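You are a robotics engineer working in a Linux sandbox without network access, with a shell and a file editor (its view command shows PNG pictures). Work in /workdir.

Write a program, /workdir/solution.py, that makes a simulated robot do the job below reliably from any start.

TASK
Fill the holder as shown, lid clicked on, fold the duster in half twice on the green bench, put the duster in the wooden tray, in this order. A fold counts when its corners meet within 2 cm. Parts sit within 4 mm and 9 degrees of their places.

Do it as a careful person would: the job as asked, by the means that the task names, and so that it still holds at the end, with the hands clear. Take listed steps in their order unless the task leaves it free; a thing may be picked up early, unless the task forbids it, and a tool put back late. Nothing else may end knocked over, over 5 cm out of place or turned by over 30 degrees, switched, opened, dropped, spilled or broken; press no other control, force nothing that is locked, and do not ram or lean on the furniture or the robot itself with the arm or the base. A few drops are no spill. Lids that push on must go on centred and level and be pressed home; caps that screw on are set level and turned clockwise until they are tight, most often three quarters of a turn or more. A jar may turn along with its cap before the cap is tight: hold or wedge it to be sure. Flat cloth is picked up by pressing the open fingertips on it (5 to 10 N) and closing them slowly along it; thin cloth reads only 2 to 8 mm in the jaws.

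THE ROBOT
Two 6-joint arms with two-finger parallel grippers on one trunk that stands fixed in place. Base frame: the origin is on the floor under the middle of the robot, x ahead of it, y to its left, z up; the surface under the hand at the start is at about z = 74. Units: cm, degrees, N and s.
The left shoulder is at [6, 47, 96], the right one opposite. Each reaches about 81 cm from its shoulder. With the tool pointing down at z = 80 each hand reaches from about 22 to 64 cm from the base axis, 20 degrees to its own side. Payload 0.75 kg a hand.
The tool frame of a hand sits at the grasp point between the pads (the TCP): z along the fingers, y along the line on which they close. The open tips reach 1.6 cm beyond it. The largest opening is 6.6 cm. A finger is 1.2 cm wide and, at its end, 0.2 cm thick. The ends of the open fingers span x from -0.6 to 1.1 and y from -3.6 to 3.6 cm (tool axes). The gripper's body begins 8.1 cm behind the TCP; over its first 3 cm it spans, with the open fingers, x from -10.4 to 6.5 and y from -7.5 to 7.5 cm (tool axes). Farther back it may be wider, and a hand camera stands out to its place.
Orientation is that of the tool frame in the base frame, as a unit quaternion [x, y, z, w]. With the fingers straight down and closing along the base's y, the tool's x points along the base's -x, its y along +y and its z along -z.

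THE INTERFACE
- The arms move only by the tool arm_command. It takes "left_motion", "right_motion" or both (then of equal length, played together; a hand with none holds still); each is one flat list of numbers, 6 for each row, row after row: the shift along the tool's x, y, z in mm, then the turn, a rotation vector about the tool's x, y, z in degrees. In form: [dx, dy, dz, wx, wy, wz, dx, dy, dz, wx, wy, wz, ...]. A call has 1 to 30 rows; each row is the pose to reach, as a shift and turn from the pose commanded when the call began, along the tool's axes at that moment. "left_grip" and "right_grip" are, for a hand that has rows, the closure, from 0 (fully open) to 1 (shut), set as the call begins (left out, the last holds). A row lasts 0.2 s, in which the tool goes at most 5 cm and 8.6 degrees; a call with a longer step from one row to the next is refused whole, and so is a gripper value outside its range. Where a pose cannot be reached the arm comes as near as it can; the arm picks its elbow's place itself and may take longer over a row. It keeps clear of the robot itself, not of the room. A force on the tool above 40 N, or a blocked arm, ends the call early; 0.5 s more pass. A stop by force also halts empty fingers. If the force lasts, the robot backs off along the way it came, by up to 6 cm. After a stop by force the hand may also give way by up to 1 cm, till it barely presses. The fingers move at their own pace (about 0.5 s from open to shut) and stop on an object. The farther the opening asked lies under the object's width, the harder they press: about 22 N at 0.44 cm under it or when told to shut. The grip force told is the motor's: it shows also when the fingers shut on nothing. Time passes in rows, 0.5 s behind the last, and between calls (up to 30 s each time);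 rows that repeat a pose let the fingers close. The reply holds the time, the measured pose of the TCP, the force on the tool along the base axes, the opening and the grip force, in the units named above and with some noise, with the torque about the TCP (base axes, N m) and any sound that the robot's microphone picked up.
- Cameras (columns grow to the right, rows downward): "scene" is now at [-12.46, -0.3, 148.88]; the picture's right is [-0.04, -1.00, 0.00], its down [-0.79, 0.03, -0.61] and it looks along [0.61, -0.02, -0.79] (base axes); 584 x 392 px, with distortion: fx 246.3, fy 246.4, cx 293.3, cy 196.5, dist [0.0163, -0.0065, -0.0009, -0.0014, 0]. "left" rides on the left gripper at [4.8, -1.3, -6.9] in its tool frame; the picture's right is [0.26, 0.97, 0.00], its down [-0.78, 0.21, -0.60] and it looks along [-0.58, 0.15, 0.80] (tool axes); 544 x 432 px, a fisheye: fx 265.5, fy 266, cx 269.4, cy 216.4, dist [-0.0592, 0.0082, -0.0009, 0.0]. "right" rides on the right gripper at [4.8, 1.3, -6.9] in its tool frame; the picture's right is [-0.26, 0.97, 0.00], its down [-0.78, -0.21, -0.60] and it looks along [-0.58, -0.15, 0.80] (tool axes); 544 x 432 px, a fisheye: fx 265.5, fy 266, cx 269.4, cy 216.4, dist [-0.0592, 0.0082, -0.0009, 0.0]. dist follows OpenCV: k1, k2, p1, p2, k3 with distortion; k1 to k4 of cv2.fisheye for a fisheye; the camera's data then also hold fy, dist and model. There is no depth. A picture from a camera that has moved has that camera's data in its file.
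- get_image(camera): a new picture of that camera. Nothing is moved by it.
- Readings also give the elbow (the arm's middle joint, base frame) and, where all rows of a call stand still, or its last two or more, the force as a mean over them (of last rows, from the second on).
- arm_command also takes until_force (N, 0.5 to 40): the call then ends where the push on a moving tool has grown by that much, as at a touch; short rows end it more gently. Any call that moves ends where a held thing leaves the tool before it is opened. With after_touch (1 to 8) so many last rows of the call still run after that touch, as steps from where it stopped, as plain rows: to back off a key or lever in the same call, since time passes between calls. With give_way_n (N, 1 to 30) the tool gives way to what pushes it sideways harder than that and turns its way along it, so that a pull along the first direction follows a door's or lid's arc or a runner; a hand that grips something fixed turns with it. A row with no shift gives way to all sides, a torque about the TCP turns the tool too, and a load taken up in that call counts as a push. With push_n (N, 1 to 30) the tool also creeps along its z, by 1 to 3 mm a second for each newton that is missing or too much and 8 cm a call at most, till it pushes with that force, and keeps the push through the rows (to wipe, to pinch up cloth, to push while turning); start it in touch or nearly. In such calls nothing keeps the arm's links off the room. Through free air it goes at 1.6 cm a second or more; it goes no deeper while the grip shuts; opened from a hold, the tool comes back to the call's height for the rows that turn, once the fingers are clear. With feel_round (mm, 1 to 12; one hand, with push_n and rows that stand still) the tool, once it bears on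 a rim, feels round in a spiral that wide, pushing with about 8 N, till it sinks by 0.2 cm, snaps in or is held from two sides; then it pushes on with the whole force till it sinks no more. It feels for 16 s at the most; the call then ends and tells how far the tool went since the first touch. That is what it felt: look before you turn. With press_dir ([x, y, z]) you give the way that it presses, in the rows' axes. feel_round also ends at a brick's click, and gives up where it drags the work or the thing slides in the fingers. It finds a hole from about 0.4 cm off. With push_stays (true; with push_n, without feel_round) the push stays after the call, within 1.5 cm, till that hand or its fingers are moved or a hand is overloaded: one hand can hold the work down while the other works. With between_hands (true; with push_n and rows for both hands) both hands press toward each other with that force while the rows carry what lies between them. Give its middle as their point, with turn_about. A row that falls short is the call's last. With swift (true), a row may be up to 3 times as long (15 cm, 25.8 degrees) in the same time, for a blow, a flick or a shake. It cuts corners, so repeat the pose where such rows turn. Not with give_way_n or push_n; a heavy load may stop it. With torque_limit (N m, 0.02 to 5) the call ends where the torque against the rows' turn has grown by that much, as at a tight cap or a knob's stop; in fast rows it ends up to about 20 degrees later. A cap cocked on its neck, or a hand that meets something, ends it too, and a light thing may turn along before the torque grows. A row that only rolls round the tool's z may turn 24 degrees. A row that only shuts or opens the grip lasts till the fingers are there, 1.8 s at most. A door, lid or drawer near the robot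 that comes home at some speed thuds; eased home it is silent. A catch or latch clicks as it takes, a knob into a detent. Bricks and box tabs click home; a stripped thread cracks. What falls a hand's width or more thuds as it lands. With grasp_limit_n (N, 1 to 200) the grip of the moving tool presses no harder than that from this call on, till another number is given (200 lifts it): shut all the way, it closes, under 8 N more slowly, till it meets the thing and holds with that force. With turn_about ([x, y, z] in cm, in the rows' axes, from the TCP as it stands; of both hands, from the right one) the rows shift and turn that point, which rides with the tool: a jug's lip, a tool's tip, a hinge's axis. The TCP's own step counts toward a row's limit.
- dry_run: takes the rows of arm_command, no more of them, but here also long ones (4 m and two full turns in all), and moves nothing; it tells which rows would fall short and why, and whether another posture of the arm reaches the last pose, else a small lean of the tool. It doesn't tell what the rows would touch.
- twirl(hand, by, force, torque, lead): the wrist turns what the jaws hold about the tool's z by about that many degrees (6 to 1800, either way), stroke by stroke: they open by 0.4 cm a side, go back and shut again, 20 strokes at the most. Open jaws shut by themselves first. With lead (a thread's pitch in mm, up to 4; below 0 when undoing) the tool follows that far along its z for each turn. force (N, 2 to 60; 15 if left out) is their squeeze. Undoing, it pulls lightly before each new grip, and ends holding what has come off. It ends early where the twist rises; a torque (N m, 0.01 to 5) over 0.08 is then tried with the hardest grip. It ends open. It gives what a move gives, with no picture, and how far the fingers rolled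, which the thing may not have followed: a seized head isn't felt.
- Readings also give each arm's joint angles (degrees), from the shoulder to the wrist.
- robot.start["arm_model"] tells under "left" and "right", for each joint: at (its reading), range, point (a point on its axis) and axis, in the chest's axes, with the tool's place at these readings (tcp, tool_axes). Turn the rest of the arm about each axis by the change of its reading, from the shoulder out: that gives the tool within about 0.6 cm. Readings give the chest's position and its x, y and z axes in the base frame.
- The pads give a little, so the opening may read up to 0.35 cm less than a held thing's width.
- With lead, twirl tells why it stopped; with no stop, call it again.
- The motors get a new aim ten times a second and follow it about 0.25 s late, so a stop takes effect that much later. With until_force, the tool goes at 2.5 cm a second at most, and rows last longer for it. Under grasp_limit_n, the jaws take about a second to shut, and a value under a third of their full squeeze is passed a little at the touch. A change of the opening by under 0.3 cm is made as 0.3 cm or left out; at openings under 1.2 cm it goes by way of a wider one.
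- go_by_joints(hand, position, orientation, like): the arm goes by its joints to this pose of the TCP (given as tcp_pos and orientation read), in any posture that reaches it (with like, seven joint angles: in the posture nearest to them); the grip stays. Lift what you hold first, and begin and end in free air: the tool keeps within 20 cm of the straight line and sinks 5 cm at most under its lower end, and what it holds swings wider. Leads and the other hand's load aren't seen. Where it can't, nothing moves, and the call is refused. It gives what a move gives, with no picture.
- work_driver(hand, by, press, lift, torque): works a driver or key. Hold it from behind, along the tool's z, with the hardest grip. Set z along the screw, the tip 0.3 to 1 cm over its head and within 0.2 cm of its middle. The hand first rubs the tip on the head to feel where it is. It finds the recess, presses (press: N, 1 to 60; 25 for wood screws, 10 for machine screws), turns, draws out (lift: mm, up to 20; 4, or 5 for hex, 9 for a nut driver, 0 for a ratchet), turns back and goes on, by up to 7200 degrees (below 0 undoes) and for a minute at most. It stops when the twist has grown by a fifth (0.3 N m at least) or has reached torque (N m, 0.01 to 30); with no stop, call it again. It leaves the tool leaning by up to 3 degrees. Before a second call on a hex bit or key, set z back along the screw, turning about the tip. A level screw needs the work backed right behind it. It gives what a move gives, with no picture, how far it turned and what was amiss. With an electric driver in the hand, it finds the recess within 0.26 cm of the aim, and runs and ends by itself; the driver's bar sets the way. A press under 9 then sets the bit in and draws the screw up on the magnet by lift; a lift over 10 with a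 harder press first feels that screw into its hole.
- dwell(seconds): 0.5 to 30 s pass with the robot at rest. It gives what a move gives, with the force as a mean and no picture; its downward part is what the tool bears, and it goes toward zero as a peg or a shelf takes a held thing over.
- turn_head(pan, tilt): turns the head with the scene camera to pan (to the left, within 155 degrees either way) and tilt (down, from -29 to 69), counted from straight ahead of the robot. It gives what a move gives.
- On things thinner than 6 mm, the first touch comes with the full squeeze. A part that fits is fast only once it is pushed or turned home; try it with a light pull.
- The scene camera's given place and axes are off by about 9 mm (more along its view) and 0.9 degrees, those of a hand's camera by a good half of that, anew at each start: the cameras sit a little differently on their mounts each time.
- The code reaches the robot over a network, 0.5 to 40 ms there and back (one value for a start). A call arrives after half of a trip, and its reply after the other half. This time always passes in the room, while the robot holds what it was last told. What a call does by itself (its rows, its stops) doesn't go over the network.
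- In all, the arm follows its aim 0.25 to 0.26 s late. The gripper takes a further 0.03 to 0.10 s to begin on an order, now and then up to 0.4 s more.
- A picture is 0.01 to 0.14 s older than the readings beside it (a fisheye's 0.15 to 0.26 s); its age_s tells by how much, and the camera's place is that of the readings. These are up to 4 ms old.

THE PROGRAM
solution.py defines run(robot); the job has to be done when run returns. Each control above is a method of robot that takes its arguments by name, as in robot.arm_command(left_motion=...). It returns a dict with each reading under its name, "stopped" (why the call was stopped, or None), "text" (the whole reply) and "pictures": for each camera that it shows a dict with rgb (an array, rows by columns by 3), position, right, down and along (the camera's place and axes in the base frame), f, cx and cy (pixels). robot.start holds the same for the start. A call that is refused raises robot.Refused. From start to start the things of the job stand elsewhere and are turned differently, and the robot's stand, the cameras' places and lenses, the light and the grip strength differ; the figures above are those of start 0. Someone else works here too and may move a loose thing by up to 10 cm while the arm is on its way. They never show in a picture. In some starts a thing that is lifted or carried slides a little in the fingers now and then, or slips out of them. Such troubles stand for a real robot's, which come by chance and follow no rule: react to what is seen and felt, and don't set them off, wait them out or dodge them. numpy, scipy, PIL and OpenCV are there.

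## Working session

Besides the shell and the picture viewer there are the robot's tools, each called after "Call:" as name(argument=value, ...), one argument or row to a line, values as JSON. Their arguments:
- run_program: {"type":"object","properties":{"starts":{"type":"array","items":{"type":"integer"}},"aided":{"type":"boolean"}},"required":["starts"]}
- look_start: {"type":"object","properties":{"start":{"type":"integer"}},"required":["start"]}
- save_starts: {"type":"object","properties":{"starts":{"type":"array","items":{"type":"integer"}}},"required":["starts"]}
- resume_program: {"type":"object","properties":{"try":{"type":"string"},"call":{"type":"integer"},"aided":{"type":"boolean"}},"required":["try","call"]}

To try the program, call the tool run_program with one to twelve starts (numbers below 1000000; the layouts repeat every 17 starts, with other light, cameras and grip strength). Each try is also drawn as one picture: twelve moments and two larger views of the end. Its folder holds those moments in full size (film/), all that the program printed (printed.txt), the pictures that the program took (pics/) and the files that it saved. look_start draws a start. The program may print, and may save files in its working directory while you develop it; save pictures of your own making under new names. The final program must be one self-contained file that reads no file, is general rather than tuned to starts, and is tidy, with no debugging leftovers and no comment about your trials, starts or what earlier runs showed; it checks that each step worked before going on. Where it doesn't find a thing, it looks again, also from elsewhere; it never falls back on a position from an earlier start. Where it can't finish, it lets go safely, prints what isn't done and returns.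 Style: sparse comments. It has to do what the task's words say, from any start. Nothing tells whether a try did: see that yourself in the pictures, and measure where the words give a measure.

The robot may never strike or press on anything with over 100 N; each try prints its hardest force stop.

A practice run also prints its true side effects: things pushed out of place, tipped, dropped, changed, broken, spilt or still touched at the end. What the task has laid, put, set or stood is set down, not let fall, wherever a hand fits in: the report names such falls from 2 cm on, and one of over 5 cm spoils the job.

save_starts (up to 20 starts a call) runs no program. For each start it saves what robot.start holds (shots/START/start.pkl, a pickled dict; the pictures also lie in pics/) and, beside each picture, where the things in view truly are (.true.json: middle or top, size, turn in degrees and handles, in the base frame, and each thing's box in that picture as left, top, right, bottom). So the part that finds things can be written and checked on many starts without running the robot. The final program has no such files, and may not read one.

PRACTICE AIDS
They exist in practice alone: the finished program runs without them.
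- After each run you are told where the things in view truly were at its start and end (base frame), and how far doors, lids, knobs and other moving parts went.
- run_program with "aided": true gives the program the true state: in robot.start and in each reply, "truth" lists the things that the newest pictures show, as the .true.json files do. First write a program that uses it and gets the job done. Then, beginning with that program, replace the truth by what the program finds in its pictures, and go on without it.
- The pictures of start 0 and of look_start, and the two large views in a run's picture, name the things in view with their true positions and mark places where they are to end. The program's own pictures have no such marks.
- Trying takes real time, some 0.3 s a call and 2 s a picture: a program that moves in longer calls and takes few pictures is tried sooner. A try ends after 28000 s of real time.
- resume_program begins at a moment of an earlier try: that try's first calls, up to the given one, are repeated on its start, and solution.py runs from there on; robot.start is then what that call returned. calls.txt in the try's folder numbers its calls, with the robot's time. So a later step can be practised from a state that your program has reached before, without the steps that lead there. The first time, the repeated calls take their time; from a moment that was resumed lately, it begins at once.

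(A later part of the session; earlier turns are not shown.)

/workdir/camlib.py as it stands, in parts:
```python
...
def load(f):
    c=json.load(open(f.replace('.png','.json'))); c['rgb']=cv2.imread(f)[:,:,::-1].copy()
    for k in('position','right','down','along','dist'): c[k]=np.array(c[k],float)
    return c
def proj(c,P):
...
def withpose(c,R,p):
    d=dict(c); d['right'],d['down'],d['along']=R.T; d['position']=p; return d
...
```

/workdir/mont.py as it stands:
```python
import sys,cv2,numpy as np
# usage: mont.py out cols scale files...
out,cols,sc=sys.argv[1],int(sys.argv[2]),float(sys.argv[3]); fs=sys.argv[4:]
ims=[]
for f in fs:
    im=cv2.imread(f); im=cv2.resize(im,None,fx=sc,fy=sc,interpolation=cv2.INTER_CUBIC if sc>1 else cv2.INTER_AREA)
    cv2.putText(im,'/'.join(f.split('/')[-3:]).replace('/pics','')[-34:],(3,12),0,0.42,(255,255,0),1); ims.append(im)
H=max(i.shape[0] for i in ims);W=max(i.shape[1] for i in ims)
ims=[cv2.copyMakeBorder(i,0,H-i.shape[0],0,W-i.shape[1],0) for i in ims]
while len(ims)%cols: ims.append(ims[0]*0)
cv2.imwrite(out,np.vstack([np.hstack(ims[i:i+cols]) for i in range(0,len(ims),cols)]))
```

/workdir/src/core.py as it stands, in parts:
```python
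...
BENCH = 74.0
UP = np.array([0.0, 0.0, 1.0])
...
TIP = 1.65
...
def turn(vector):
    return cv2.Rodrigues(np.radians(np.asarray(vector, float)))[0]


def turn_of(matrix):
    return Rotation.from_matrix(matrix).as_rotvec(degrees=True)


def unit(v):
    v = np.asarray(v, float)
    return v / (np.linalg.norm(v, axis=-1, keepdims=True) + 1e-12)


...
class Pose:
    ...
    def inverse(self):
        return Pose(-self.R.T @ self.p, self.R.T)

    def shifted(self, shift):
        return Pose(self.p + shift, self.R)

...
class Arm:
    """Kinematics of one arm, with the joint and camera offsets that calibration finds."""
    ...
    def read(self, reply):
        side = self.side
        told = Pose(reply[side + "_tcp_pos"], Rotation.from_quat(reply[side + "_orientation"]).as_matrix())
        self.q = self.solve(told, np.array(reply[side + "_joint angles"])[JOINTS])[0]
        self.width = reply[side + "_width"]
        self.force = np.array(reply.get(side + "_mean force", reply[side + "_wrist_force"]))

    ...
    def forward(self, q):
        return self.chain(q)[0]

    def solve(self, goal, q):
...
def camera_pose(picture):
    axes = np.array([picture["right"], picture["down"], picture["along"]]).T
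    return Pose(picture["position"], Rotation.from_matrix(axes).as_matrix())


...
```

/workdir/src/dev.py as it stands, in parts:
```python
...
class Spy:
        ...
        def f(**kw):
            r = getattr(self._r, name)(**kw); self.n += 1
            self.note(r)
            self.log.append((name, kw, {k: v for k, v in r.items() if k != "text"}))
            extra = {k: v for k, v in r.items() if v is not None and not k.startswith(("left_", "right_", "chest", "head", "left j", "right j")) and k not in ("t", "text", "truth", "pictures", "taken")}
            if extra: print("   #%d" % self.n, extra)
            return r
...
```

View /workdir/pics/a.png

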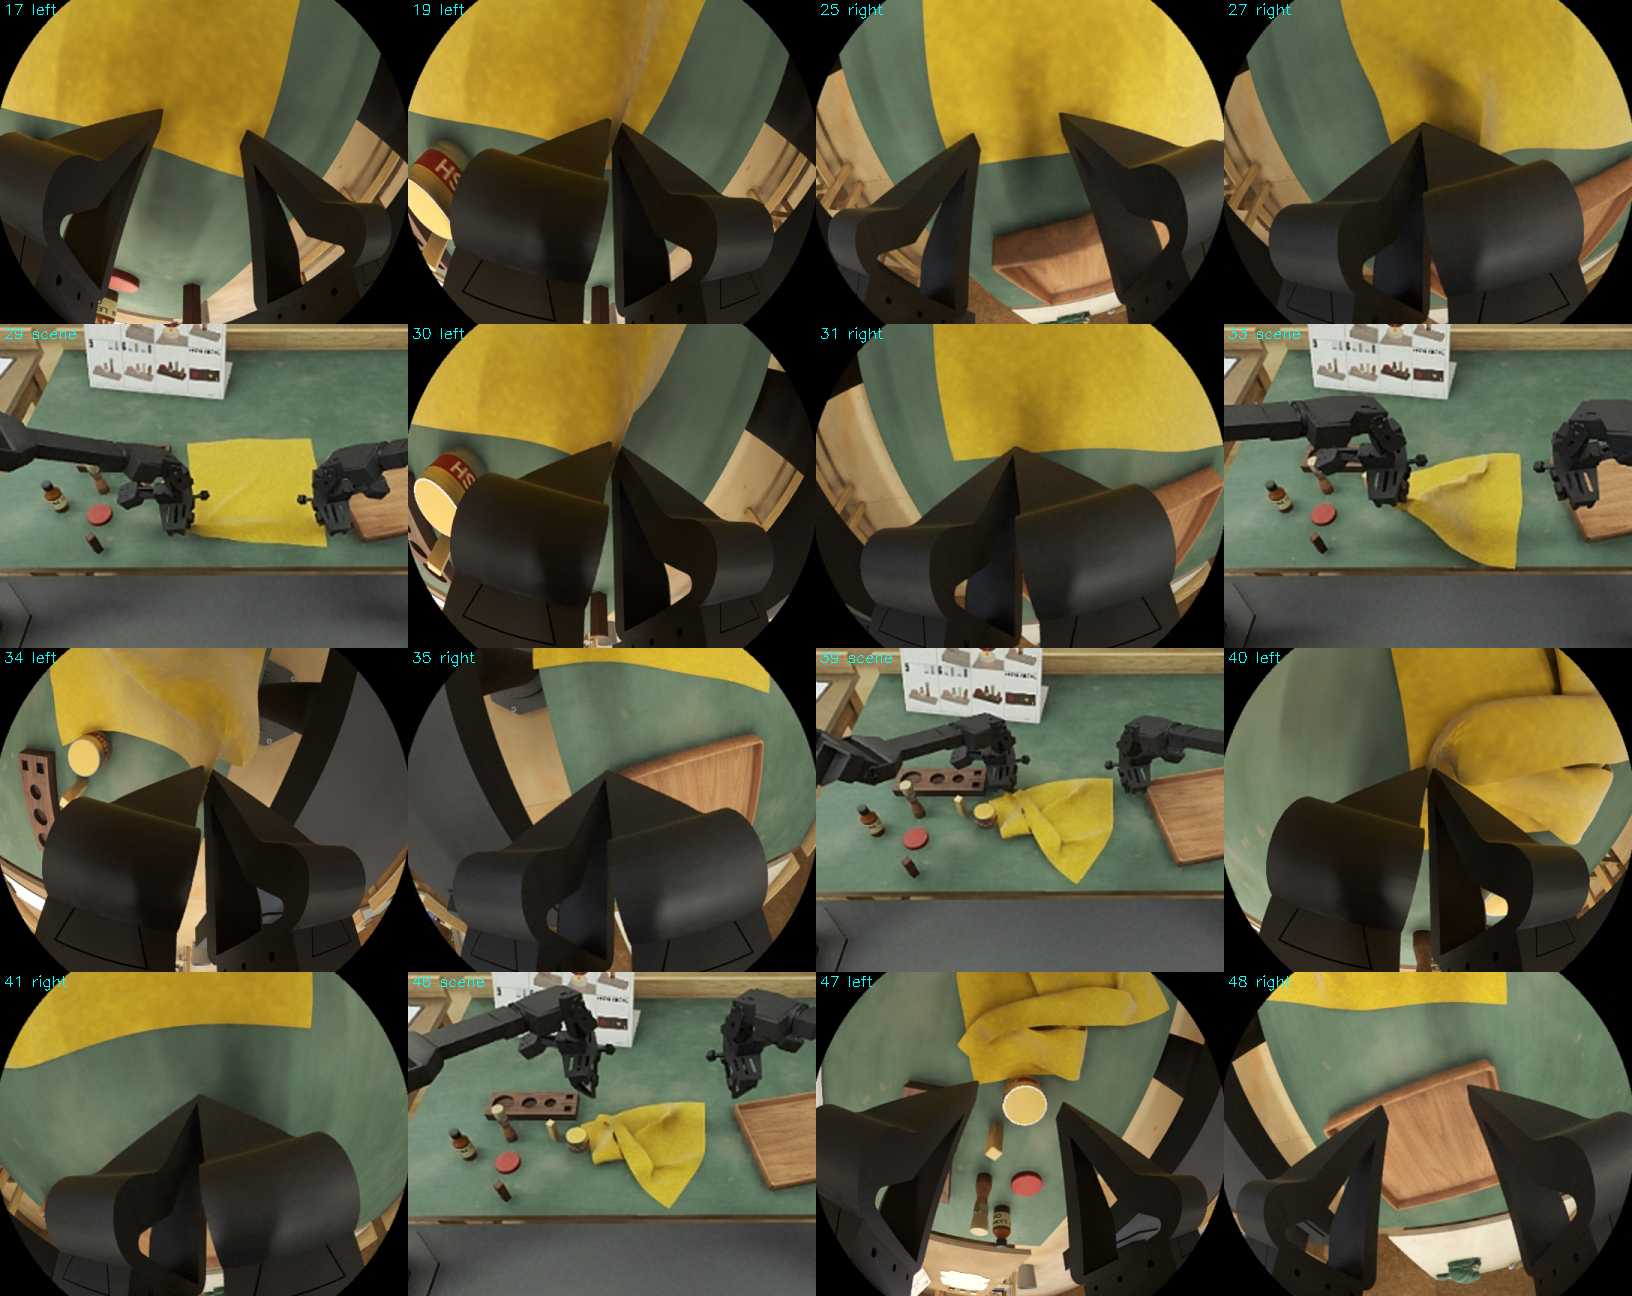

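```bash
cd /workdir; cat > colstat.py <<'E'
import pickle
from camlib import *
np.set_printoptions(precision=2,suppress=True,linewidth=200)
D={}
def add(k,v): D.setdefault(k,[]).append(v)
for s in(0,9,14):
    B=pickle.load(open(f'runs/004_start{s}/ba2.pkl','rb'));T=B['T']
    for c,r,p in zip(B['C'],B['R'],B['P']):
        c=withpose(c,r,p);im=np.log(cv2.GaussianBlur(c['rgb'],(0,0),.8).astype(np.float32)+12)
        def samp(P):
            u=proj(c,P).round().astype(int);ok=(u[:,0]>0)&(u[:,0]<544)&(u[:,1]>0)&(u[:,1]<432);u=u[ok];u=u[B['mask'][u[:,1],u[:,0]]>0];return im[u[:,1],u[:,0]]
        g=np.random.rand(600,3)*[40,45,0]+[27,16,74];v=samp(g);ref=np.median(v,0);add('ref',ref[None]);add('bench',v-ref)
        def side(n,r,z0,z1):
            o=np.r_[T[n]['centre'][:2],74];a=np.arctan2(*(p-o)[1::-1])+np.random.uniform(-1,1,30);z=np.random.uniform(z0,z1,30)
            if np.linalg.norm((p-o)[:2])<8: return np.zeros((0,3))
            return samp(o+np.c_[r*np.cos(a),r*np.sin(a),z])-ref
        def top(o,r,z):
            o=np.r_[T[o]['centre'][:2] if isinstance(o,str) else o,74];a=np.random.rand(20)*6.3;rr=np.random.rand(20)*r
            return samp(o+np.c_[rr*np.cos(a),rr*np.sin(a),0*a+z])-ref
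        add('wax',top('polish tin',2,4.2));add('tinlabel',side('polish tin',2.6,1.5,2.7));add('steel',side('polish tin',2.6,3.1,3.8));add('lid',top('red lid',2.4,1.2));add('lidside',side('red lid',2.85,.3,.8))
        b='lemon oil bottle';add('amberlow',side(b,1.8,.4,1.6));add('label',side(b,1.8,2.2,4.8));add('amber',side(b,1.5,6.3,6.8));add('cap',side(b,1,8.1,9));add('captop',top(b,.7,9.4))
        b='round wax brush';add('handle',side(b,1.2,1,4));add('ferrule',side(b,1.1,6.8,7.8));add('bristle',side(b,1.2,8.5,10.5));add('bristop',top(b,1,11.2))
        add('pale',side('pale filler stick',.6,1,5));add('paletop',top('pale filler stick',.5,6.2));add('dark',side('dark filler stick',.6,1,5));add('darktop',top('dark filler stick',.5,6.2))
        add('holder',top([52,33],.8,2.4));add('holder',top([58,27],.8,2.4));add('hole',top([55,26.4],1,2.4));add('bighole',top([55,38.6],2,2.4));add('duster',top('duster',12,.1));add('tray',top(T['wooden tray_top']['top'][:2] if 0 else T['wooden tray'].get('top',T['wooden tray'].get('centre'))[:2],9,.5))
        add('finger',im[[250,300,260,330],[60,90,420,470]]-ref)
for k,v in D.items():
    v=np.vstack(v)
    if len(v): f=np.c_[v[:,0]-v[:,1],v[:,1]-v[:,2],v[:,1]];print('%9s'%k,len(v),'r-g',np.percentile(f[:,0],[10,50,90]),'g-b',np.percentile(f[:,1],[10,50,90]),'g',np.percentile(f[:,2],[10,50,90]))
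E
python3 colstat.py; python3 mont.py pics/a.png 6 0.5 shots/{1,2,3,4,5,6,7,8,10,11,12,13,15,16}/pics/000_left.png shots/{7,12,13,15}/pics/000_right.png
```

```text
      ref 96 r-g [-0.19 -0.13 -0.03] g-b [0.14 0.17 0.22] g [4.78 4.9  5.01]
    bench 38582 r-g [-0.1  -0.03  0.34] g-b [-0.04 -0.01  0.03] g [-0.43  0.    0.17]
      wax 1259 r-g [0.19 0.24 0.27] g-b [0.32 0.44 0.52] g [0.37 0.43 0.5 ]
 tinlabel 1509 r-g [0.34 0.48 0.91] g-b [-0.03  0.04  0.1 ] g [-1.09 -0.59 -0.23]
    steel 1477 r-g [0.04 0.13 0.28] g-b [0.01 0.06 0.12] g [-0.61 -0.49 -0.33]
      lid 1307 r-g [0.42 0.68 0.96] g-b [-0.12 -0.09 -0.04] g [-0.56 -0.23  0.08]
  lidside 1759 r-g [0.27 0.67 0.92] g-b [-0.02  0.02  0.07] g [-1.49 -1.16 -0.57]
 amberlow 1864 r-g [0.05 0.2  0.39] g-b [0.04 0.12 0.27] g [-1.33 -0.95 -0.44]
    label 1741 r-g [0.11 0.16 0.2 ] g-b [0.06 0.16 0.21] g [-0.44 -0.08  0.28]
    amber 1499 r-g [0.54 0.65 0.7 ] g-b [0.28 0.58 0.8 ] g [-0.86 -0.66 -0.43]
      cap 1319 r-g [0.03 0.12 0.2 ] g-b [-0.13 -0.05  0.02] g [-1.41 -1.25 -1.03]
   captop 997 r-g [0.05 0.11 0.14] g-b [-0.16 -0.14 -0.12] g [-0.57 -0.22  0.06]
   handle 1463 r-g [0.36 0.43 0.47] g-b [0.13 0.18 0.22] g [-0.88 -0.58 -0.27]
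  ferrule 1258 r-g [-0.04  0.05  0.27] g-b [0.04 0.08 0.12] g [-0.65 -0.51 -0.37]
  bristle 1188 r-g [0.16 0.23 0.28] g-b [0.05 0.13 0.21] g [-0.3  -0.11  0.2 ]
  bristop 1217 r-g [0.13 0.18 0.22] g-b [-0.03  0.07  0.12] g [0.28 0.38 0.48]
     pale 1442 r-g [0.22 0.28 0.33] g-b [0.24 0.32 0.37] g [-0.41 -0.1   0.14]
  paletop 1192 r-g [0.15 0.2  0.24] g-b [0.07 0.11 0.19] g [0.37 0.46 0.52]
     dark 1229 r-g [0.36 0.44 0.49] g-b [0.06 0.11 0.16] g [-1.32 -1.17 -0.88]
  darktop 944 r-g [0.36 0.42 0.47] g-b [-0.01  0.    0.03] g [-0.42 -0.29 -0.15]
   holder 3240 r-g [0.28 0.34 0.39] g-b [-0.01  0.01  0.03] g [-0.41 -0.24 -0.09]
     hole 1485 r-g [0.22 0.29 0.35] g-b [-0.07 -0.04 -0.01] g [-1.29 -0.78 -0.59]
  bighole 1589 r-g [0.25 0.32 0.37] g-b [-0.04 -0.01  0.01] g [-0.87 -0.43 -0.23]
   duster 703 r-g [0.17 0.23 0.26] g-b [0.25 0.52 0.77] g [0.32 0.41 0.51]
     tray 225 r-g [0.32 0.36 0.4 ] g-b [0.14 0.17 0.19] g [0.04 0.21 0.38]
   finger 384 r-g [0.07 0.14 0.23] g-b [-0.16 -0.09  0.1 ] g [-1.44 -1.2  -0.69]
```

View /workdir/pics/a.png

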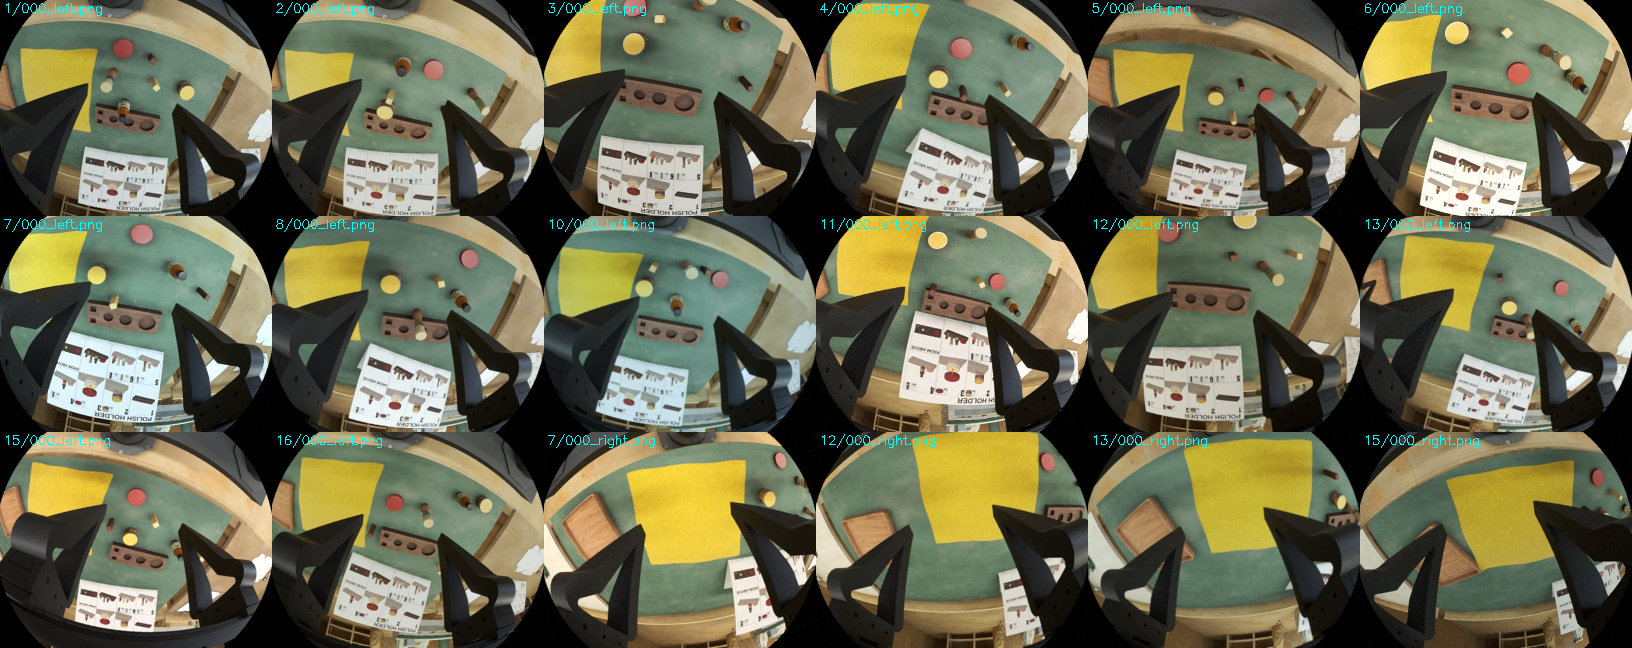

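```bash
cd /workdir/src; cat > vision.py <<'E'


# ---------------------------------------------------------------- pictures

# Ranges of log(red/green), log(green/blue) and log(green), each counted from the bench's own colour.
COLOURS = {
    "green": ((-0.2, 0.07), (-0.12, 0.12), (-0.8, 0.5)),
    "yellow": ((0.12, 0.5), (0.27, 3.0), (-0.3, 2.0)),
    "red": ((0.4, 3.0), (-0.25, 0.08), (-2.0, 0.6)),
    "walnut": ((0.22, 0.5), (-0.08, 0.1), (-0.65, 0.2)),
    "umber": ((0.2, 0.6), (-0.1, 0.22), (-3.0, -0.6)),
    "amber": ((0.45, 1.0), (0.22, 1.5), (-1.3, 0.2)),
    "cream": ((0.11, 0.32), (-0.03, 0.26), (-0.4, 2.0)),
    "straw": ((0.18, 0.4), (0.2, 0.48), (-0.6, 2.0)),
    "beech": ((0.3, 0.56), (0.1, 0.32), (-1.1, 0.7)),
    "black": ((0.0, 0.26), (-0.22, 0.12), (-3.0, -0.85)),
    "grey": ((0.04, 0.2), (-0.26, -0.08), (-1.3, 0.3)),
}

# The finger on the +y side with the jaws shut: corners of its sections, from the tip to the carriage.
FINGER = [((-0.15, 0.8), (0.03, 0.2), TIP), ((-1.95, 2.0), (0.55, 2.1), -3.75),
          ((-2.4, 2.75), (0.6, 2.3), -4.7), ((-2.5, 2.8), (0.6, 2.3), -5.5), ((-2.3, 2.1), (0.6, 2.4), -6.6)]


def sample(image, pixels, how=cv2.INTER_LINEAR):
    flat = np.asarray(pixels, np.float32).reshape(-1, 2)
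    grid = np.zeros((len(flat) // 512 + 1, 512, 2), np.float32)
    grid.reshape(-1, 2)[:len(flat)] = flat
    values = cv2.remap(image, grid, None, how).reshape(-1, *image.shape[2:])
    return values[:len(flat)].reshape(pixels.shape[:-1] + image.shape[2:])


class View:
    """One picture, with its lens, its colours and the pixels that the hand leaves free."""

    def __init__(self, picture, arm=None):
        self.lens = picture
        self.told = self.pose = camera_pose(picture)
        self.arm = arm
        rgb = np.ascontiguousarray(picture["rgb"], np.uint8)
        lab = cv2.cvtColor(rgb.astype(np.float32) / 255, cv2.COLOR_RGB2LAB)
        self.lab = cv2.GaussianBlur(lab * np.float32([1.5, 1.5, 1.5]), (0, 0), 0.6)
        logs = np.log(cv2.GaussianBlur(rgb.astype(np.float32), (0, 0), 0.7) + 12)
        self.tones = np.dstack([logs[..., 0] - logs[..., 1], logs[..., 1] - logs[..., 2], logs[..., 1]])
        self.maps = {}
        self.lit = np.ones(rgb.shape[:2], np.uint8)
        if arm:
            self.width = arm.width
            self.q = arm.solve(self.told @ arm.mount.inverse(), arm.q)[0]
            rows, columns = np.indices(self.lit.shape)
            radius = np.hypot(columns - picture["cx"], rows - picture["cy"])
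            rim = np.percentile(radius[rgb.max(2) > 45], 99.5)
            self.lit = (radius < rim).astype(np.uint8)
        self.free = self.lit
        self.refresh()
        self.tones -= self.bench_tone()

    def refresh(self):
        if not self.arm:
            return
        self.tool = self.arm.forward(self.q + self.arm.offsets)
        self.pose = self.tool @ self.arm.eye
        hidden = np.zeros_like(self.lit)
        for side in (-1, 1):
            rings = [np.array([[x, side * (y + self.width / 2), z] for x in xs for y in ys]) for xs, ys, z in FINGER]
            for a, b in zip(rings, rings[1:]):
                for s in np.arange(4) / 4:
                    piece = np.r_[a + s * (b - a), a + (s + 0.25) * (b - a)]
                    cv2.fillConvexPoly(hidden, cv2.convexHull(self.project(self.tool(piece)).astype(np.int32)), 1)
        self.free = self.lit & (1 - cv2.dilate(hidden, np.ones((7, 7), np.uint8)))

    def bench_tone(self):
        spots = np.mgrid[25:95:0.7, -65:65:0.7, BENCH:BENCH + 1].reshape(3, -1).T
        pixels = self.project(spots)
        tones = sample(self.tones, pixels[self.sees(pixels)])
        if len(tones) < 50:
            tones = self.tones[self.free > 0]
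        unlike = tones[:, 0] + np.maximum(0, np.abs(tones[:, 1] - 0.17) - 0.15) + np.maximum(0, 4.2 - tones[:, 2])
        tone = np.median(tones[unlike <= np.percentile(unlike, 12)], 0)
        for _ in range(4):
            near = (np.abs(tones - tone) < (0.07, 0.07, 0.5)).all(1)
            tone = np.median(tones[near], 0) if near.any() else tone
        return tone

    def project(self, points):
        x, y, z = np.moveaxis((points - self.pose.p) @ self.pose.R, -1, 0)
        k = self.lens["dist"]
        if self.lens["model"] == "fisheye":
            radius = np.hypot(x, y) + 1e-9
            angle = np.minimum(np.arctan2(radius, z), 1.8)
            a2 = angle * angle
            gain = angle * (1 + a2 * (k[0] + a2 * (k[1] + a2 * (k[2] + a2 * k[3])))) / radius
            x, y = x * gain, y * gain
        else:
            z = np.maximum(z, 0.5 * np.hypot(x, y))
            x, y = x / z, y / z
            r2 = x * x + y * y
            gain = 1 + r2 * (k[0] + r2 * k[1])
            x, y = (x * gain + 2 * k[2] * x * y + k[3] * (r2 + 2 * x * x),
                    y * gain + 2 * k[3] * x * y + k[2] * (r2 + 2 * y * y))
        return np.stack([x * self.lens["f"] + self.lens["cx"], y * self.lens["fy"] + self.lens["cy"]], -1)

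    def sees(self, pixels):
        return sample(self.free, pixels, cv2.INTER_NEAREST) > 0

    def likeness(self, colours):
        """How well each pixel fits one of the colours named, from 0 to 1."""
        if colours not in self.maps:
            fits = []
            for name in colours.split():
                low, high = np.float32(COLOURS[name]).T
                beyond = np.maximum(0, np.maximum(low - self.tones, self.tones - high)) / np.float32([0.045, 0.05, 0.15])
                fits.append(np.exp(-(beyond ** 2).sum(2)))
            self.maps[colours] = np.max(fits, 0)
        return self.maps[colours]


# ---------------------------------------------------------------- shapes

class Body:
    """A rigid thing. Its surface is given as points, its edges as points with the face beside them."""

    symmetry = None

    def __init__(self, name):
        self.name = name
        self.pose = None
        self.skin_rows, self.edge_rows, self.colours = [], [], []

    def colour_index(self, colours):
        if colours not in self.colours:
            self.colours.append(colours)
        return self.colours.index(colours)

    def add_skin(self, points, normals, colours):
        index = np.full(len(points), self.colour_index(colours))
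        self.skin_rows.append(np.c_[points, np.broadcast_to(normals, points.shape), index])

    def add_edge(self, points, tangents, inward, normals, colours):
        vectors = [np.broadcast_to(v, points.shape) for v in (tangents, inward, normals)]
        self.edge_rows.append(np.column_stack([points, *vectors, np.full(len(points), self.colour_index(colours))]))

    def add_border(self, corners, normal, colours, spacing, sign=1):
        """Straight edges round a face, or with sign -1 round a hole in it."""
        corners = np.array(corners, float)
        for a, b in zip(corners, np.roll(corners, -1, 0)):
            n = max(2, int(np.linalg.norm(b - a) / spacing))
            inward = unit(np.cross(normal, b - a))
            inward *= sign * np.sign(inward @ (corners.mean(0) - a))
            self.add_edge(a + np.outer((np.arange(n) + 1) / (n + 1), b - a), unit(b - a), inward, normal, colours)

    def add_block(self, half_x, half_y, height, top, sides, spacing):
        foot = np.array([[half_x, half_y, 0], [-half_x, half_y, 0], [-half_x, -half_y, 0], [half_x, -half_y, 0]])
        self.add_border(foot + height * UP, UP, top, spacing)
        for a, b in zip(foot, np.roll(foot, -1, 0)) if sides else ():
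            self.add_border([a, b, b + height * UP, a + height * UP], unit(a + b), sides, spacing)

    def finish(self):
        self.skin, self.edges = np.vstack(self.skin_rows), np.vstack(self.edge_rows)

    def contour(self, eye):
        """The edges seen from eye, in the body's own frame."""
        facing = (unit(eye - self.edges[:, :3]) * self.edges[:, 9:12]).sum(1)
        return self.edges[facing > 0.12]

    def depth_outside(self, points):
        """Roughly how far points in the body's own frame lie outside it."""
        across = np.abs(points[..., :2]) - self.half
        along = np.abs(points[..., 2] - self.height / 2) - self.height / 2
        beyond = np.concatenate([across, along[..., None]], -1)
        return np.linalg.norm(np.maximum(beyond, 0), axis=-1) + np.minimum(beyond.max(-1), 0)

    def hides(self, points, eye):
        rays = points[:, None] + unit(eye - points)[:, None] * (0.2 + 16 * np.linspace(0, 1, 36)[:, None] ** 1.6)
        return (self.depth_outside(self.pose.inverse()(rays)) < -0.04).any(1)


def ring(n):
    angles = (np.arange(n) + 0.5) * 2 * np.pi / n
    out = np.c_[np.cos(angles), np.sin(angles), np.zeros(n)]
    return out, np.cross(UP, out)


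class Turned(Body):
    """A round thing, from its profile: rows of radius, height and the colours up to the next row."""

    def __init__(self, name, profile):
        super().__init__(name)
        self.radii, self.levels = np.array([row[:2] for row in profile], float).T
        self.radius, self.height = self.radii.max(), self.levels.max()
        self.bands = []
        for i, (r0, z0, colours) in enumerate(profile[:-1]):
            if not colours:
                continue
            r1, z1 = profile[i + 1][:2]
            length = np.hypot(r1 - r0, z1 - z0)
            dr, dz = (r1 - r0) / length, (z1 - z0) / length
            self.bands.append((r0, z0, dr, dz, length, self.colour_index(colours)))
            for r, z, sign, neighbour in ((r0, z0, 1, profile[i - 1]), (r1, z1, -1, profile[i + 1])):
                if r > 0 and neighbour[2] != colours:
                    out, along = ring(int(12 + 14 * r))
                    self.add_edge(r * out + z * UP, along, sign * (dr * out + dz * UP), dz * out - dr * UP, colours)
            n = int(np.ceil(length / 1.0))
            for s in (np.arange(n) + 0.5) * length / n:
                out = ring(int(4 + 4 * (r0 + s * dr)))[0]
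                self.add_skin((r0 + s * dr) * out + (z0 + s * dz) * UP, dz * out - dr * UP, colours)
        self.finish()

    def contour(self, eye):
        rows = [super().contour(eye)]
        for r0, z0, dr, dz, length, index in self.bands:
            cosine = (r0 + dr * (eye[2] - z0) / (dz + 1e-9)) / np.hypot(*eye[:2])
            if abs(cosine) > 0.92 or length < 0.6:
                continue
            s = np.arange(0.2, length - 0.1, 0.3)[:, None]
            for angle in np.arctan2(eye[1], eye[0]) + np.array([-1, 1]) * np.arccos(cosine):
                out = np.array([np.cos(angle), np.sin(angle), 0])
                normal, along = dz * out - dr * UP, dr * out + dz * UP
                rest = np.tile(np.r_[along, -normal, normal, index], (len(s), 1))
                rows.append(np.c_[r0 * out + z0 * UP + s * along, rest])
        return np.vstack(rows)

    def depth_outside(self, points):
        z = points[..., 2]
        across = np.hypot(points[..., 0], points[..., 1]) - np.interp(z, self.levels[:-1], self.radii[:-1])
        along = np.abs(z - self.height / 2) - self.height / 2
        return np.hypot(np.maximum(across, 0), np.maximum(along, 0)) + np.minimum(np.maximum(across, along), 0)


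class Stick(Body):
    symmetry, half, radius, height = 90, (0.8, 0.8), 0.8, 6.2

    def __init__(self, name, colours):
        super().__init__(name)
        self.add_block(0.78, 0.78, 6.17, colours, colours, 0.25)
        for yaw in range(0, 360, 90):
            face = np.array([[0.8, y, z] for y in (-0.35, 0.35) for z in np.arange(0.6, 6, 1.0)])
            self.add_skin(face @ turn([0, 0, yaw]).T, turn([0, 0, yaw])[:, 0], colours)
        self.add_skin(0.45 * ring(4)[0] + self.height * UP, UP, colours)
        self.finish()


class Holder(Body):
    """The block's +y end has the tin's socket; its +x side is the far one in the leaflet."""

    symmetry, half, height = 360, (4.0, 11.5), 2.38
    sockets = {"tin": (0, 7.6, 2.7), "bottle": (0, 0.8, 1.9), "brush": (0, -4.6, 1.5),
               "pale stick": (-2.1, -9.4, 0.9), "dark stick": (2.1, -9.4, 0.9)}

    def __init__(self):
        super().__init__("holder")
        self.add_block(*self.half, self.height, "walnut", None, 0.4)
        top = np.mgrid[-3.3:3.4:1.1, -10.8:10.9:1.2, self.height:self.height + 1].reshape(3, -1).T
        for name, (x, y, r) in self.sockets.items():
            centre = np.array([x, y, self.height])
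            if "stick" in name:
                self.add_border(centre + r * 2 ** 0.5 * ring(4)[0], UP, "walnut", 0.25, -1)
            else:
                out, along = ring(int(12 + 14 * r))
                self.add_edge(centre + r * out, along, out, UP, "walnut")
            self.add_skin(centre + 0.5 * r * ring(10)[0], UP, "umber walnut" if r > 2 else "umber")
            top = top[np.linalg.norm(top - centre, axis=1) > r + 0.4]
        self.add_skin(top, UP, "walnut")
        self.finish()
        self.halo = halo(4.9, 12.4, self.height)


class Tray(Body):
    symmetry, half, height, floor = 90, (12.5, 12.5), 3.0, 0.5

    def __init__(self):
        super().__init__("tray")
        self.add_block(*self.half, self.height, "beech walnut", "beech umber", 0.7)
        self.edges = np.vstack(self.edge_rows)
        self.edge_rows = [self.edges[np.abs(self.edges[:, :2]).min(1) < 11]]
        self.add_skin(np.mgrid[-11.5:11.6:2.3, -11.5:11.6:2.3, 2.5:3].reshape(3, -1).T, UP, "beech umber walnut")
        self.finish()
        self.halo = halo(14.0, 14.0, 1.5)


def halo(half_x, half_y, z):
    """Points just outside a block, where the bench is expected to show."""
    xs, ys = np.arange(-half_x, half_x, 1.0), np.arange(-half_y, half_y, 1.0)
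    return np.array([[s * x, s * half_y, z] for x in xs for s in (-1, 1)] + [[s * half_x, s * y, z] for y in ys for s in (-1, 1)])


class Fingers(Body):
    """The outline of both fingers, in the tool frame."""

    def __init__(self, width):
        super().__init__("fingers")
        for side in (-1, 1):
            for a, b, inward in FINGER_LINES:
                a, b = (np.array([x, side * (y + width / 2), z]) for x, y, z in (a, b))
                n = int(5 * np.linalg.norm(b - a))
                points = a + np.outer((np.arange(n) + 1) / (n + 1), b - a)
                self.add_edge(points, unit(b - a), np.multiply(inward, (1, side, 1)), UP, "black grey")
        self.edges = np.vstack(self.edge_rows)

    def contour(self, eye):
        return self.edges


FINGER_LINES = [((-0.15, 0.06, 1.66), (-1.6, 0.45, -2.8), (0, 1, 0)),
                ((0.8, 0.2, 1.66), (1.75, 1.7, -2.8), (-0.5, -1, 0)),
                ((-0.15, 0.06, 1.66), (0.8, 0.06, 1.66), (0, 0, -1))]


def make_parts():
    return [
        Turned("tin", [(2.6, 0, None), (2.6, 1.3, "red beech"), (2.6, 2.9, None), (2.6, 4.1, None),
                       (2.48, 4.2, "yellow"), (0, 4.2, None)]),
        Turned("lid", [(2.85, 0.03, "red"), (2.85, 1.1, None), (2.8, 1.18, "red walnut"), (0, 1.2, None)]),
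        Turned("bottle", [(1.8, 0.05, "umber black amber"), (1.8, 1.9, "cream"), (1.8, 5.1, "amber"),
                          (1.8, 6.0, "amber"), (0.85, 7.5, None), (1.03, 7.7, "black"), (1.03, 9.3, "grey black"),
                          (0, 9.4, None)]),
        Turned("brush", [(1.4, 0.05, "beech umber"), (1.4, 2.0, "beech umber"), (0.85, 5.0, "beech umber"),
                         (1.1, 6.5, None), (1.12, 8.15, "cream straw"), (1.38, 10.9, None), (1.3, 11.15, "cream"),
                         (0, 11.2, None)]),
        Stick("pale stick", "straw cream"),
        Stick("dark stick", "umber walnut"),
    ]


# ---------------------------------------------------------------- finding and fitting

def appearance(body, R, places, views, others=()):
    """For each place: how well the body's colours show there, turned by R, from -1 to 1."""
    points, normals, index = body.skin[:, :3] @ R.T, body.skin[:, 3:6] @ R.T, body.skin[:, 6]
    gains, weights = np.zeros(len(places)), np.zeros(len(places))
    for view in views:
        free = view.free & (1 - covered(view, others))
        ray = unit(view.pose.p - places - points.mean(0))
        facing = ray @ normals.T
        pixels = view.project(places[:, None] + points)
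        weight = np.maximum(facing - 0.1, 0) * sample(free, pixels, cv2.INTER_NEAREST)
        fit = np.zeros(weight.shape)
        for i, colours in enumerate(body.colours):
            fit[:, index == i] = sample(view.likeness(colours), pixels[:, index == i])
        total = np.maximum(facing - 0.1, 0).sum(1) + 1e-6
        share = weight.sum(1) / total
        gain = (weight * (2 * fit - 1)).sum(1) / total
        if hasattr(body, "halo"):
            pixels = view.project(places[:, None] + body.halo @ R.T)
            weight = sample(free, pixels, cv2.INTER_NEAREST)
        else:
            pixels = view.project(places[:, None] + points + 0.8 * (normals - facing[..., None] * ray[:, None]))
            weight = (np.abs(facing) < 0.35) * sample(free, pixels, cv2.INTER_NEAREST)
        clutter = 1 - sample(view.likeness("green"), pixels)
        gains += gain - 0.7 * share * (weight * clutter).sum(1) / (weight.sum(1) + 1e-6)
        weights += share
    return gains / (weights + 0.15 * len(views) ** 0.5)


def covered(view, bodies):
    mask = np.zeros_like(view.free)
    for body in bodies:
        points = body.pose(np.r_[body.skin[:, :3], body.edges[:, :3]])
        cv2.fillConvexPoly(mask, cv2.convexHull(view.project(points).astype(np.int32)), 1)
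    return mask


def search(body, views, xs, ys, turns, z=BENCH, others=()):
    """The best score and pose of the body on a grid of places, for any of the rotations given."""
    places = np.array([[x, y, z] for x in xs for y in ys])
    best = (-np.inf, None)
    for R in turns:
        scores = appearance(body, R, places, views, others)
        if scores.max() > best[0]:
            best = (scores.max(), Pose(places[scores.argmax()], R))
    return best


def search_near(body, views, pose, reach, step, yaws=(0,), others=()):
    offsets = np.arange(-reach, reach + step / 2, step)
    turns = [turn([0, 0, yaw]) @ pose.R for yaw in yaws]
    return search(body, views, pose.p[0] + offsets, pose.p[1] + offsets, turns, pose.p[2], others)


def match_edges(body, pose, view, reach, others):
    """Pairs the body's visible edge points with the picture's edges within reach pixels."""
    rows = body.contour(pose.inverse()(view.pose.p))
    points = pose(rows[:, :3])
    pixels = view.project(points)
    own = isinstance(body, Fingers)
    keep = sample(view.lit if own else view.free, pixels, cv2.INTER_NEAREST) > 0
    for other in others:
        keep[keep] = ~other.hides(points[keep], view.pose.p)
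    if isinstance(body, Turned):
        before, body.pose = body.pose, pose
        keep[keep] = ~body.hides(points[keep], view.pose.p)
        body.pose = before
    rows, points, pixels = rows[keep], points[keep], pixels[keep]
    along = unit(view.project(points + 0.01 * rows[:, 3:6] @ pose.R.T) - pixels)
    across = np.c_[-along[:, 1], along[:, 0]]
    across *= np.sign((across * (view.project(points + 0.01 * rows[:, 6:9] @ pose.R.T) - pixels)).sum(1))[:, None]
    steps = np.arange(-reach - 1.0, reach + 1.1, 0.5)
    track = pixels[:, None] + across[:, None] * steps[:, None]
    profile = sum(sample(view.lab, track + k * along[:, None]) for k in (-1.2, 0, 1.2)) / 3
    slope = np.linalg.norm(profile[:, 2:] - profile[:, :-2], axis=2)
    steps, track = steps[1:-1], track[:, 1:-1]
    fit = np.zeros(slope.shape)
    for i, colours in enumerate(body.colours):
        mine = rows[:, 12] == i
        fit[mine] = sample(view.likeness(colours), track[mine] + 2 * across[mine, None])
    peak = np.zeros(slope.shape, bool)
    peak[:, 1:-1] = (slope[:, 1:-1] >= slope[:, :-2]) & (slope[:, 1:-1] > slope[:, 2:])
    peak &= sample(view.lit if own else view.free, track, cv2.INTER_NEAREST) > 0
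    merit = peak * (slope > 3) * np.sqrt(slope) * (0.25 + fit) * np.exp(-0.5 * (steps / reach) ** 2)
    n, i = np.arange(len(rows)), np.clip(merit.argmax(1), 1, len(steps) - 2)
    a, b, c = slope[n, i - 1], slope[n, i], slope[n, i + 1]
    found = merit[n, i] > 0
    offset = steps[i] + 0.25 * (a - c) / np.minimum(a - 2 * b + c, -1e-6)
    weight = np.minimum(b / 10, 1) * (0.3 + 0.7 * fit[n, i])
    return rows[found, :3], (pixels + across * offset[:, None])[found], across[found], weight[found], len(rows)


class Fit:
    """A body's pose fitted to the edges in views; spread is how far it may stray (cm and degrees)."""

    def __init__(self, body, views, guess, spread, reaches=(6, 4, 2.5, 2), others=(), pivot=(0, 0, 0)):
        stiffness = np.diag(1 / np.square(spread))
        pose = guess
        for reach in reaches:
            matches = [match_edges(body, pose, view, reach, others) for view in views]
            for _ in range(4):
                J, misses, weights = self.equations(pose, pivot, views, matches)
                scale = max(0.5, reach / 4)
                weights = weights / (1 + (misses / scale) ** 2) / (2.5 * scale) ** 2
                self.information = J.T @ (J * weights[:, None])
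                strayed = np.r_[pose(pivot) - guess(pivot), turn_of(pose.R @ guess.R.T)]
                x = -np.linalg.solve(self.information + stiffness, J.T @ (weights * misses) + stiffness @ strayed)
                R = turn(x[3:]) @ pose.R
                pose = Pose(pose(pivot) + x[:3] - R @ pivot, R)
        self.pose = pose
        self.expected = sum(match[4] for match in matches)
        self.support = (np.abs(misses) < 1.0).sum() / max(self.expected, 25)
        self.doubt = np.sqrt(np.diag(np.linalg.inv(self.information + stiffness)))

    @staticmethod
    def equations(pose, pivot, views, matches):
        blocks = []
        for view, (local, pixels, across, weight, _) in zip(views, matches):
            points = pose(local)
            now = view.project(points)
            slope = np.column_stack([((view.project(points + 1e-3 * e) - now) * across).sum(1) / 1e-3 for e in np.eye(3)])
            spin = np.radians(np.cross(points - pose(pivot), slope))
            blocks.append(np.c_[slope, spin, ((now - pixels) * across).sum(1), weight])
        table = np.vstack(blocks)
        return table[:, :6], table[:, 6], table[:, 7]
E
cd ..; cat > lib.py <<'E'
import pickle,json,sys,os
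for f in os.environ.get('MODS','core vision').split():
    exec(compile(open(f'/workdir/src/{f}.py').read(),f'/workdir/src/{f}.py','exec'))
np.set_printoptions(precision=2,suppress=True,linewidth=200)
def draw(view,bodies,sc=2,box=None,gamma=.8):
    im=cv2.resize((255*(view.lens['rgb']/255.)**gamma).astype(np.uint8),None,fx=sc,fy=sc,interpolation=2)
    cv2.drawContours(im,cv2.findContours(cv2.resize(view.free,None,fx=sc,fy=sc,interpolation=0),1,1)[0],-1,(255,0,255),1)
    for b,pose in bodies:
        l,px,ac,w,n=match_edges(b,pose,view,2,[])
        for u in view.project(pose(b.contour(pose.inverse()(view.pose.p))[:,:3]))*sc+(sc-1)/2: cv2.circle(im,(int(u[0]*16),int(u[1]*16)),10,(0,255,255),-1,16,4)
    if box: im=im[int(box[1]*sc):int(box[3]*sc),int(box[0]*sc):int(box[2]*sc)]
    return im
def sheet(ims,cols,name='pics/a.png'):
    ims=list(ims)
    while len(ims)%cols: ims.append(ims[0]*0)
    cv2.imwrite(name,np.vstack([np.hstack(ims[i:i+cols]) for i in range(0,len(ims),cols)])[:,:,::-1])
def truth(s):
    T={}
    for c in ['scene','left','right']:
        for t in json.load(open(f'/workdir/shots/{s%17}/pics/000_{c}.true.json'))['things']: T[t['name']+('_top' if 'top' in t else '')]=t
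    return T
NAMES={'tin':'polish tin','lid':'red lid','bottle':'lemon oil bottle','brush':'round wax brush','pale stick':'pale filler stick','dark stick':'dark filler stick'}
E
cat > t1.py <<'E'
from lib import *
ims=[];D=[]
for s in range(17):
    st=pickle.load(open(f'shots/{s}/start.pkl','rb'))
    for side in('left','right'):
        arm=Arm(st,side);v=View(st['pictures'][side],arm);F=Fingers(v.width)
        best=None
        for dz in(-.8,0,.8):
          for dx in (-.5,0,.5):
            f=Fit(F,[v],v.tool.shifted(v.tool.R@[dx,0,dz]),[.5,.5,.6,.4,.4,.4],(25,15,8,4,2,2),pivot=arm.mount.p)
            if best is None or f.support>best.support: best=f
        f=best;arm.eye=f.pose.inverse()@v.pose;v.refresh()
        d=np.r_[arm.eye.p-arm.mount.p,turn_of(arm.eye.R@arm.mount.R.T)];D.append(d)
        print(s,side,'%.2f'%f.support,d,f.doubt)
        if s in(0,5,10,15,3,13) and side=='left':ims.append(draw(v,[(F,v.tool)],1.1,gamma=.6))
print(np.mean(D,0),np.std(D,0));sheet(ims,3)
E
python3 t1.py
```

```text
0 left 0.86 [-0.07  0.04  0.47 -0.05  0.3   0.04] [0.03 0.06 0.04 0.3  0.29 0.22]
0 right 0.88 [-0.09 -0.04  0.31 -0.01  0.22 -0.11] [0.03 0.06 0.06 0.32 0.3  0.23]
1 left 0.72 [ 0.6   0.09  0.19 -0.1   0.21  0.03] [0.04 0.06 0.05 0.29 0.34 0.28]
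1 right 0.92 [-0.61 -0.09  0.15 -0.15  0.25  0.08] [0.03 0.06 0.05 0.31 0.23 0.17]
2 left 0.78 [ 0.49  0.11 -0.18  0.01  0.2  -0.27] [0.04 0.06 0.05 0.3  0.31 0.25]
2 right 0.81 [ 0.1   0.21 -0.04 -0.31  0.19  0.28] [0.04 0.06 0.06 0.32 0.32 0.26]
3 left 0.82 [-0.44  0.76  0.24  0.02  0.25 -0.17] [0.03 0.06 0.05 0.3  0.3  0.2 ]
3 right 0.80 [ 0.02  0.03 -0.32 -0.17  0.23  0.23] [0.04 0.06 0.06 0.31 0.33 0.25]
4 left 0.86 [ 0.42  0.3  -0.77 -0.17  0.21  0.11] [0.04 0.06 0.06 0.3  0.32 0.26]
4 right 0.88 [ 0.11  0.31 -1.24 -0.25  0.24  0.18] [0.04 0.06 0.06 0.31 0.31 0.22]
5 left 0.77 [ 1.42  0.04 -1.03 -0.08  0.27 -0.02] [0.04 0.06 0.07 0.3  0.34 0.3 ]
5 right 0.87 [-0.15 -0.23  0.39 -0.13  0.2   0.08] [0.03 0.06 0.05 0.31 0.27 0.21]
6 left 0.92 [-0.17  0.32 -0.15 -0.1   0.33 -0.02] [0.03 0.06 0.05 0.3  0.27 0.2 ]
6 right 0.90 [ 0.16  0.33 -0.82 -0.17  0.25  0.09] [0.04 0.06 0.06 0.32 0.3  0.23]
7 left 0.84 [-0.43  0.26 -0.82  0.01  0.11 -0.32] [0.04 0.05 0.05 0.28 0.29 0.2 ]
7 right 0.87 [-0.17 -0.67 -0.2  -0.28  0.35  0.53] [0.03 0.06 0.05 0.32 0.3  0.21]
8 left 0.88 [ 0.16 -0.23 -0.71 -0.12  0.25  0.14] [0.04 0.06 0.06 0.3  0.31 0.23]
8 right 0.89 [ 0.38  0.01 -0.93 -0.3   0.14  0.51] [0.04 0.06 0.06 0.32 0.3  0.23]
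9 left 0.93 [-0.37  0.15  0.11 -0.07 -0.1  -0.1 ] [0.03 0.05 0.05 0.3  0.25 0.18]
9 right 0.89 [ 0.09 -0.47 -0.6  -0.06  0.1   0.08] [0.03 0.06 0.06 0.32 0.31 0.23]
10 left 0.84 [ 0.9  -0.1  -1.02  0.13  0.27 -0.22] [0.04 0.06 0.06 0.29 0.32 0.27]
10 right 0.92 [-0.27 -0.28 -0.5  -0.21  0.09  0.43] [0.03 0.06 0.05 0.32 0.27 0.2 ]
11 left 0.93 [ 0.05  0.36 -0.79 -0.24  0.13  0.07] [0.03 0.06 0.05 0.31 0.3  0.23]
11 right 0.91 [ 0.36  0.16 -0.95 -0.12  0.08  0.14] [0.04 0.06 0.06 0.32 0.3  0.24]
12 left 0.88 [ 0.41  0.54 -0.59 -0.35  0.14  0.42] [0.03 0.06 0.05 0.3  0.29 0.23]
12 right 0.90 [ 0.14  0.06 -0.71 -0.07  0.11  0.08] [0.03 0.06 0.06 0.32 0.3  0.23]
13 left 0.83 [ 0.22  0.05 -0.84 -0.    0.14 -0.06] [0.04 0.06 0.06 0.3  0.31 0.27]
13 right 0.88 [ 0.26  0.1  -0.73 -0.04  0.2   0.01] [0.04 0.06 0.06 0.32 0.32 0.26]
14 left 0.90 [-0.37  0.08 -0.16 -0.19  0.17  0.  ] [0.03 0.06 0.05 0.32 0.28 0.2 ]
14 right 0.83 [-0.22 -0.16  0.01  0.1   0.13 -0.23] [0.03 0.06 0.05 0.32 0.32 0.22]
15 left 0.93 [ 0.21 -0.86 -1.68  0.12  0.22  0.13] [0.04 0.05 0.07 0.3  0.31 0.22]
15 right 0.86 [-0.6   0.29  0.16 -0.11  0.21 -0.12] [0.03 0.06 0.06 0.32 0.29 0.2 ]
16 left 0.74 [ 1.18  0.24 -1.04 -0.1   0.17 -0.04] [0.04 0.06 0.06 0.3  0.34 0.31]
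16 right 0.90 [ 0.56  0.31 -1.42  0.05  0.18 -0.19] [0.04 0.06 0.07 0.32 0.31 0.24]
[ 0.13  0.06 -0.48 -0.1   0.19  0.05] [0.46 0.31 0.55 0.12 0.08 0.21]
```

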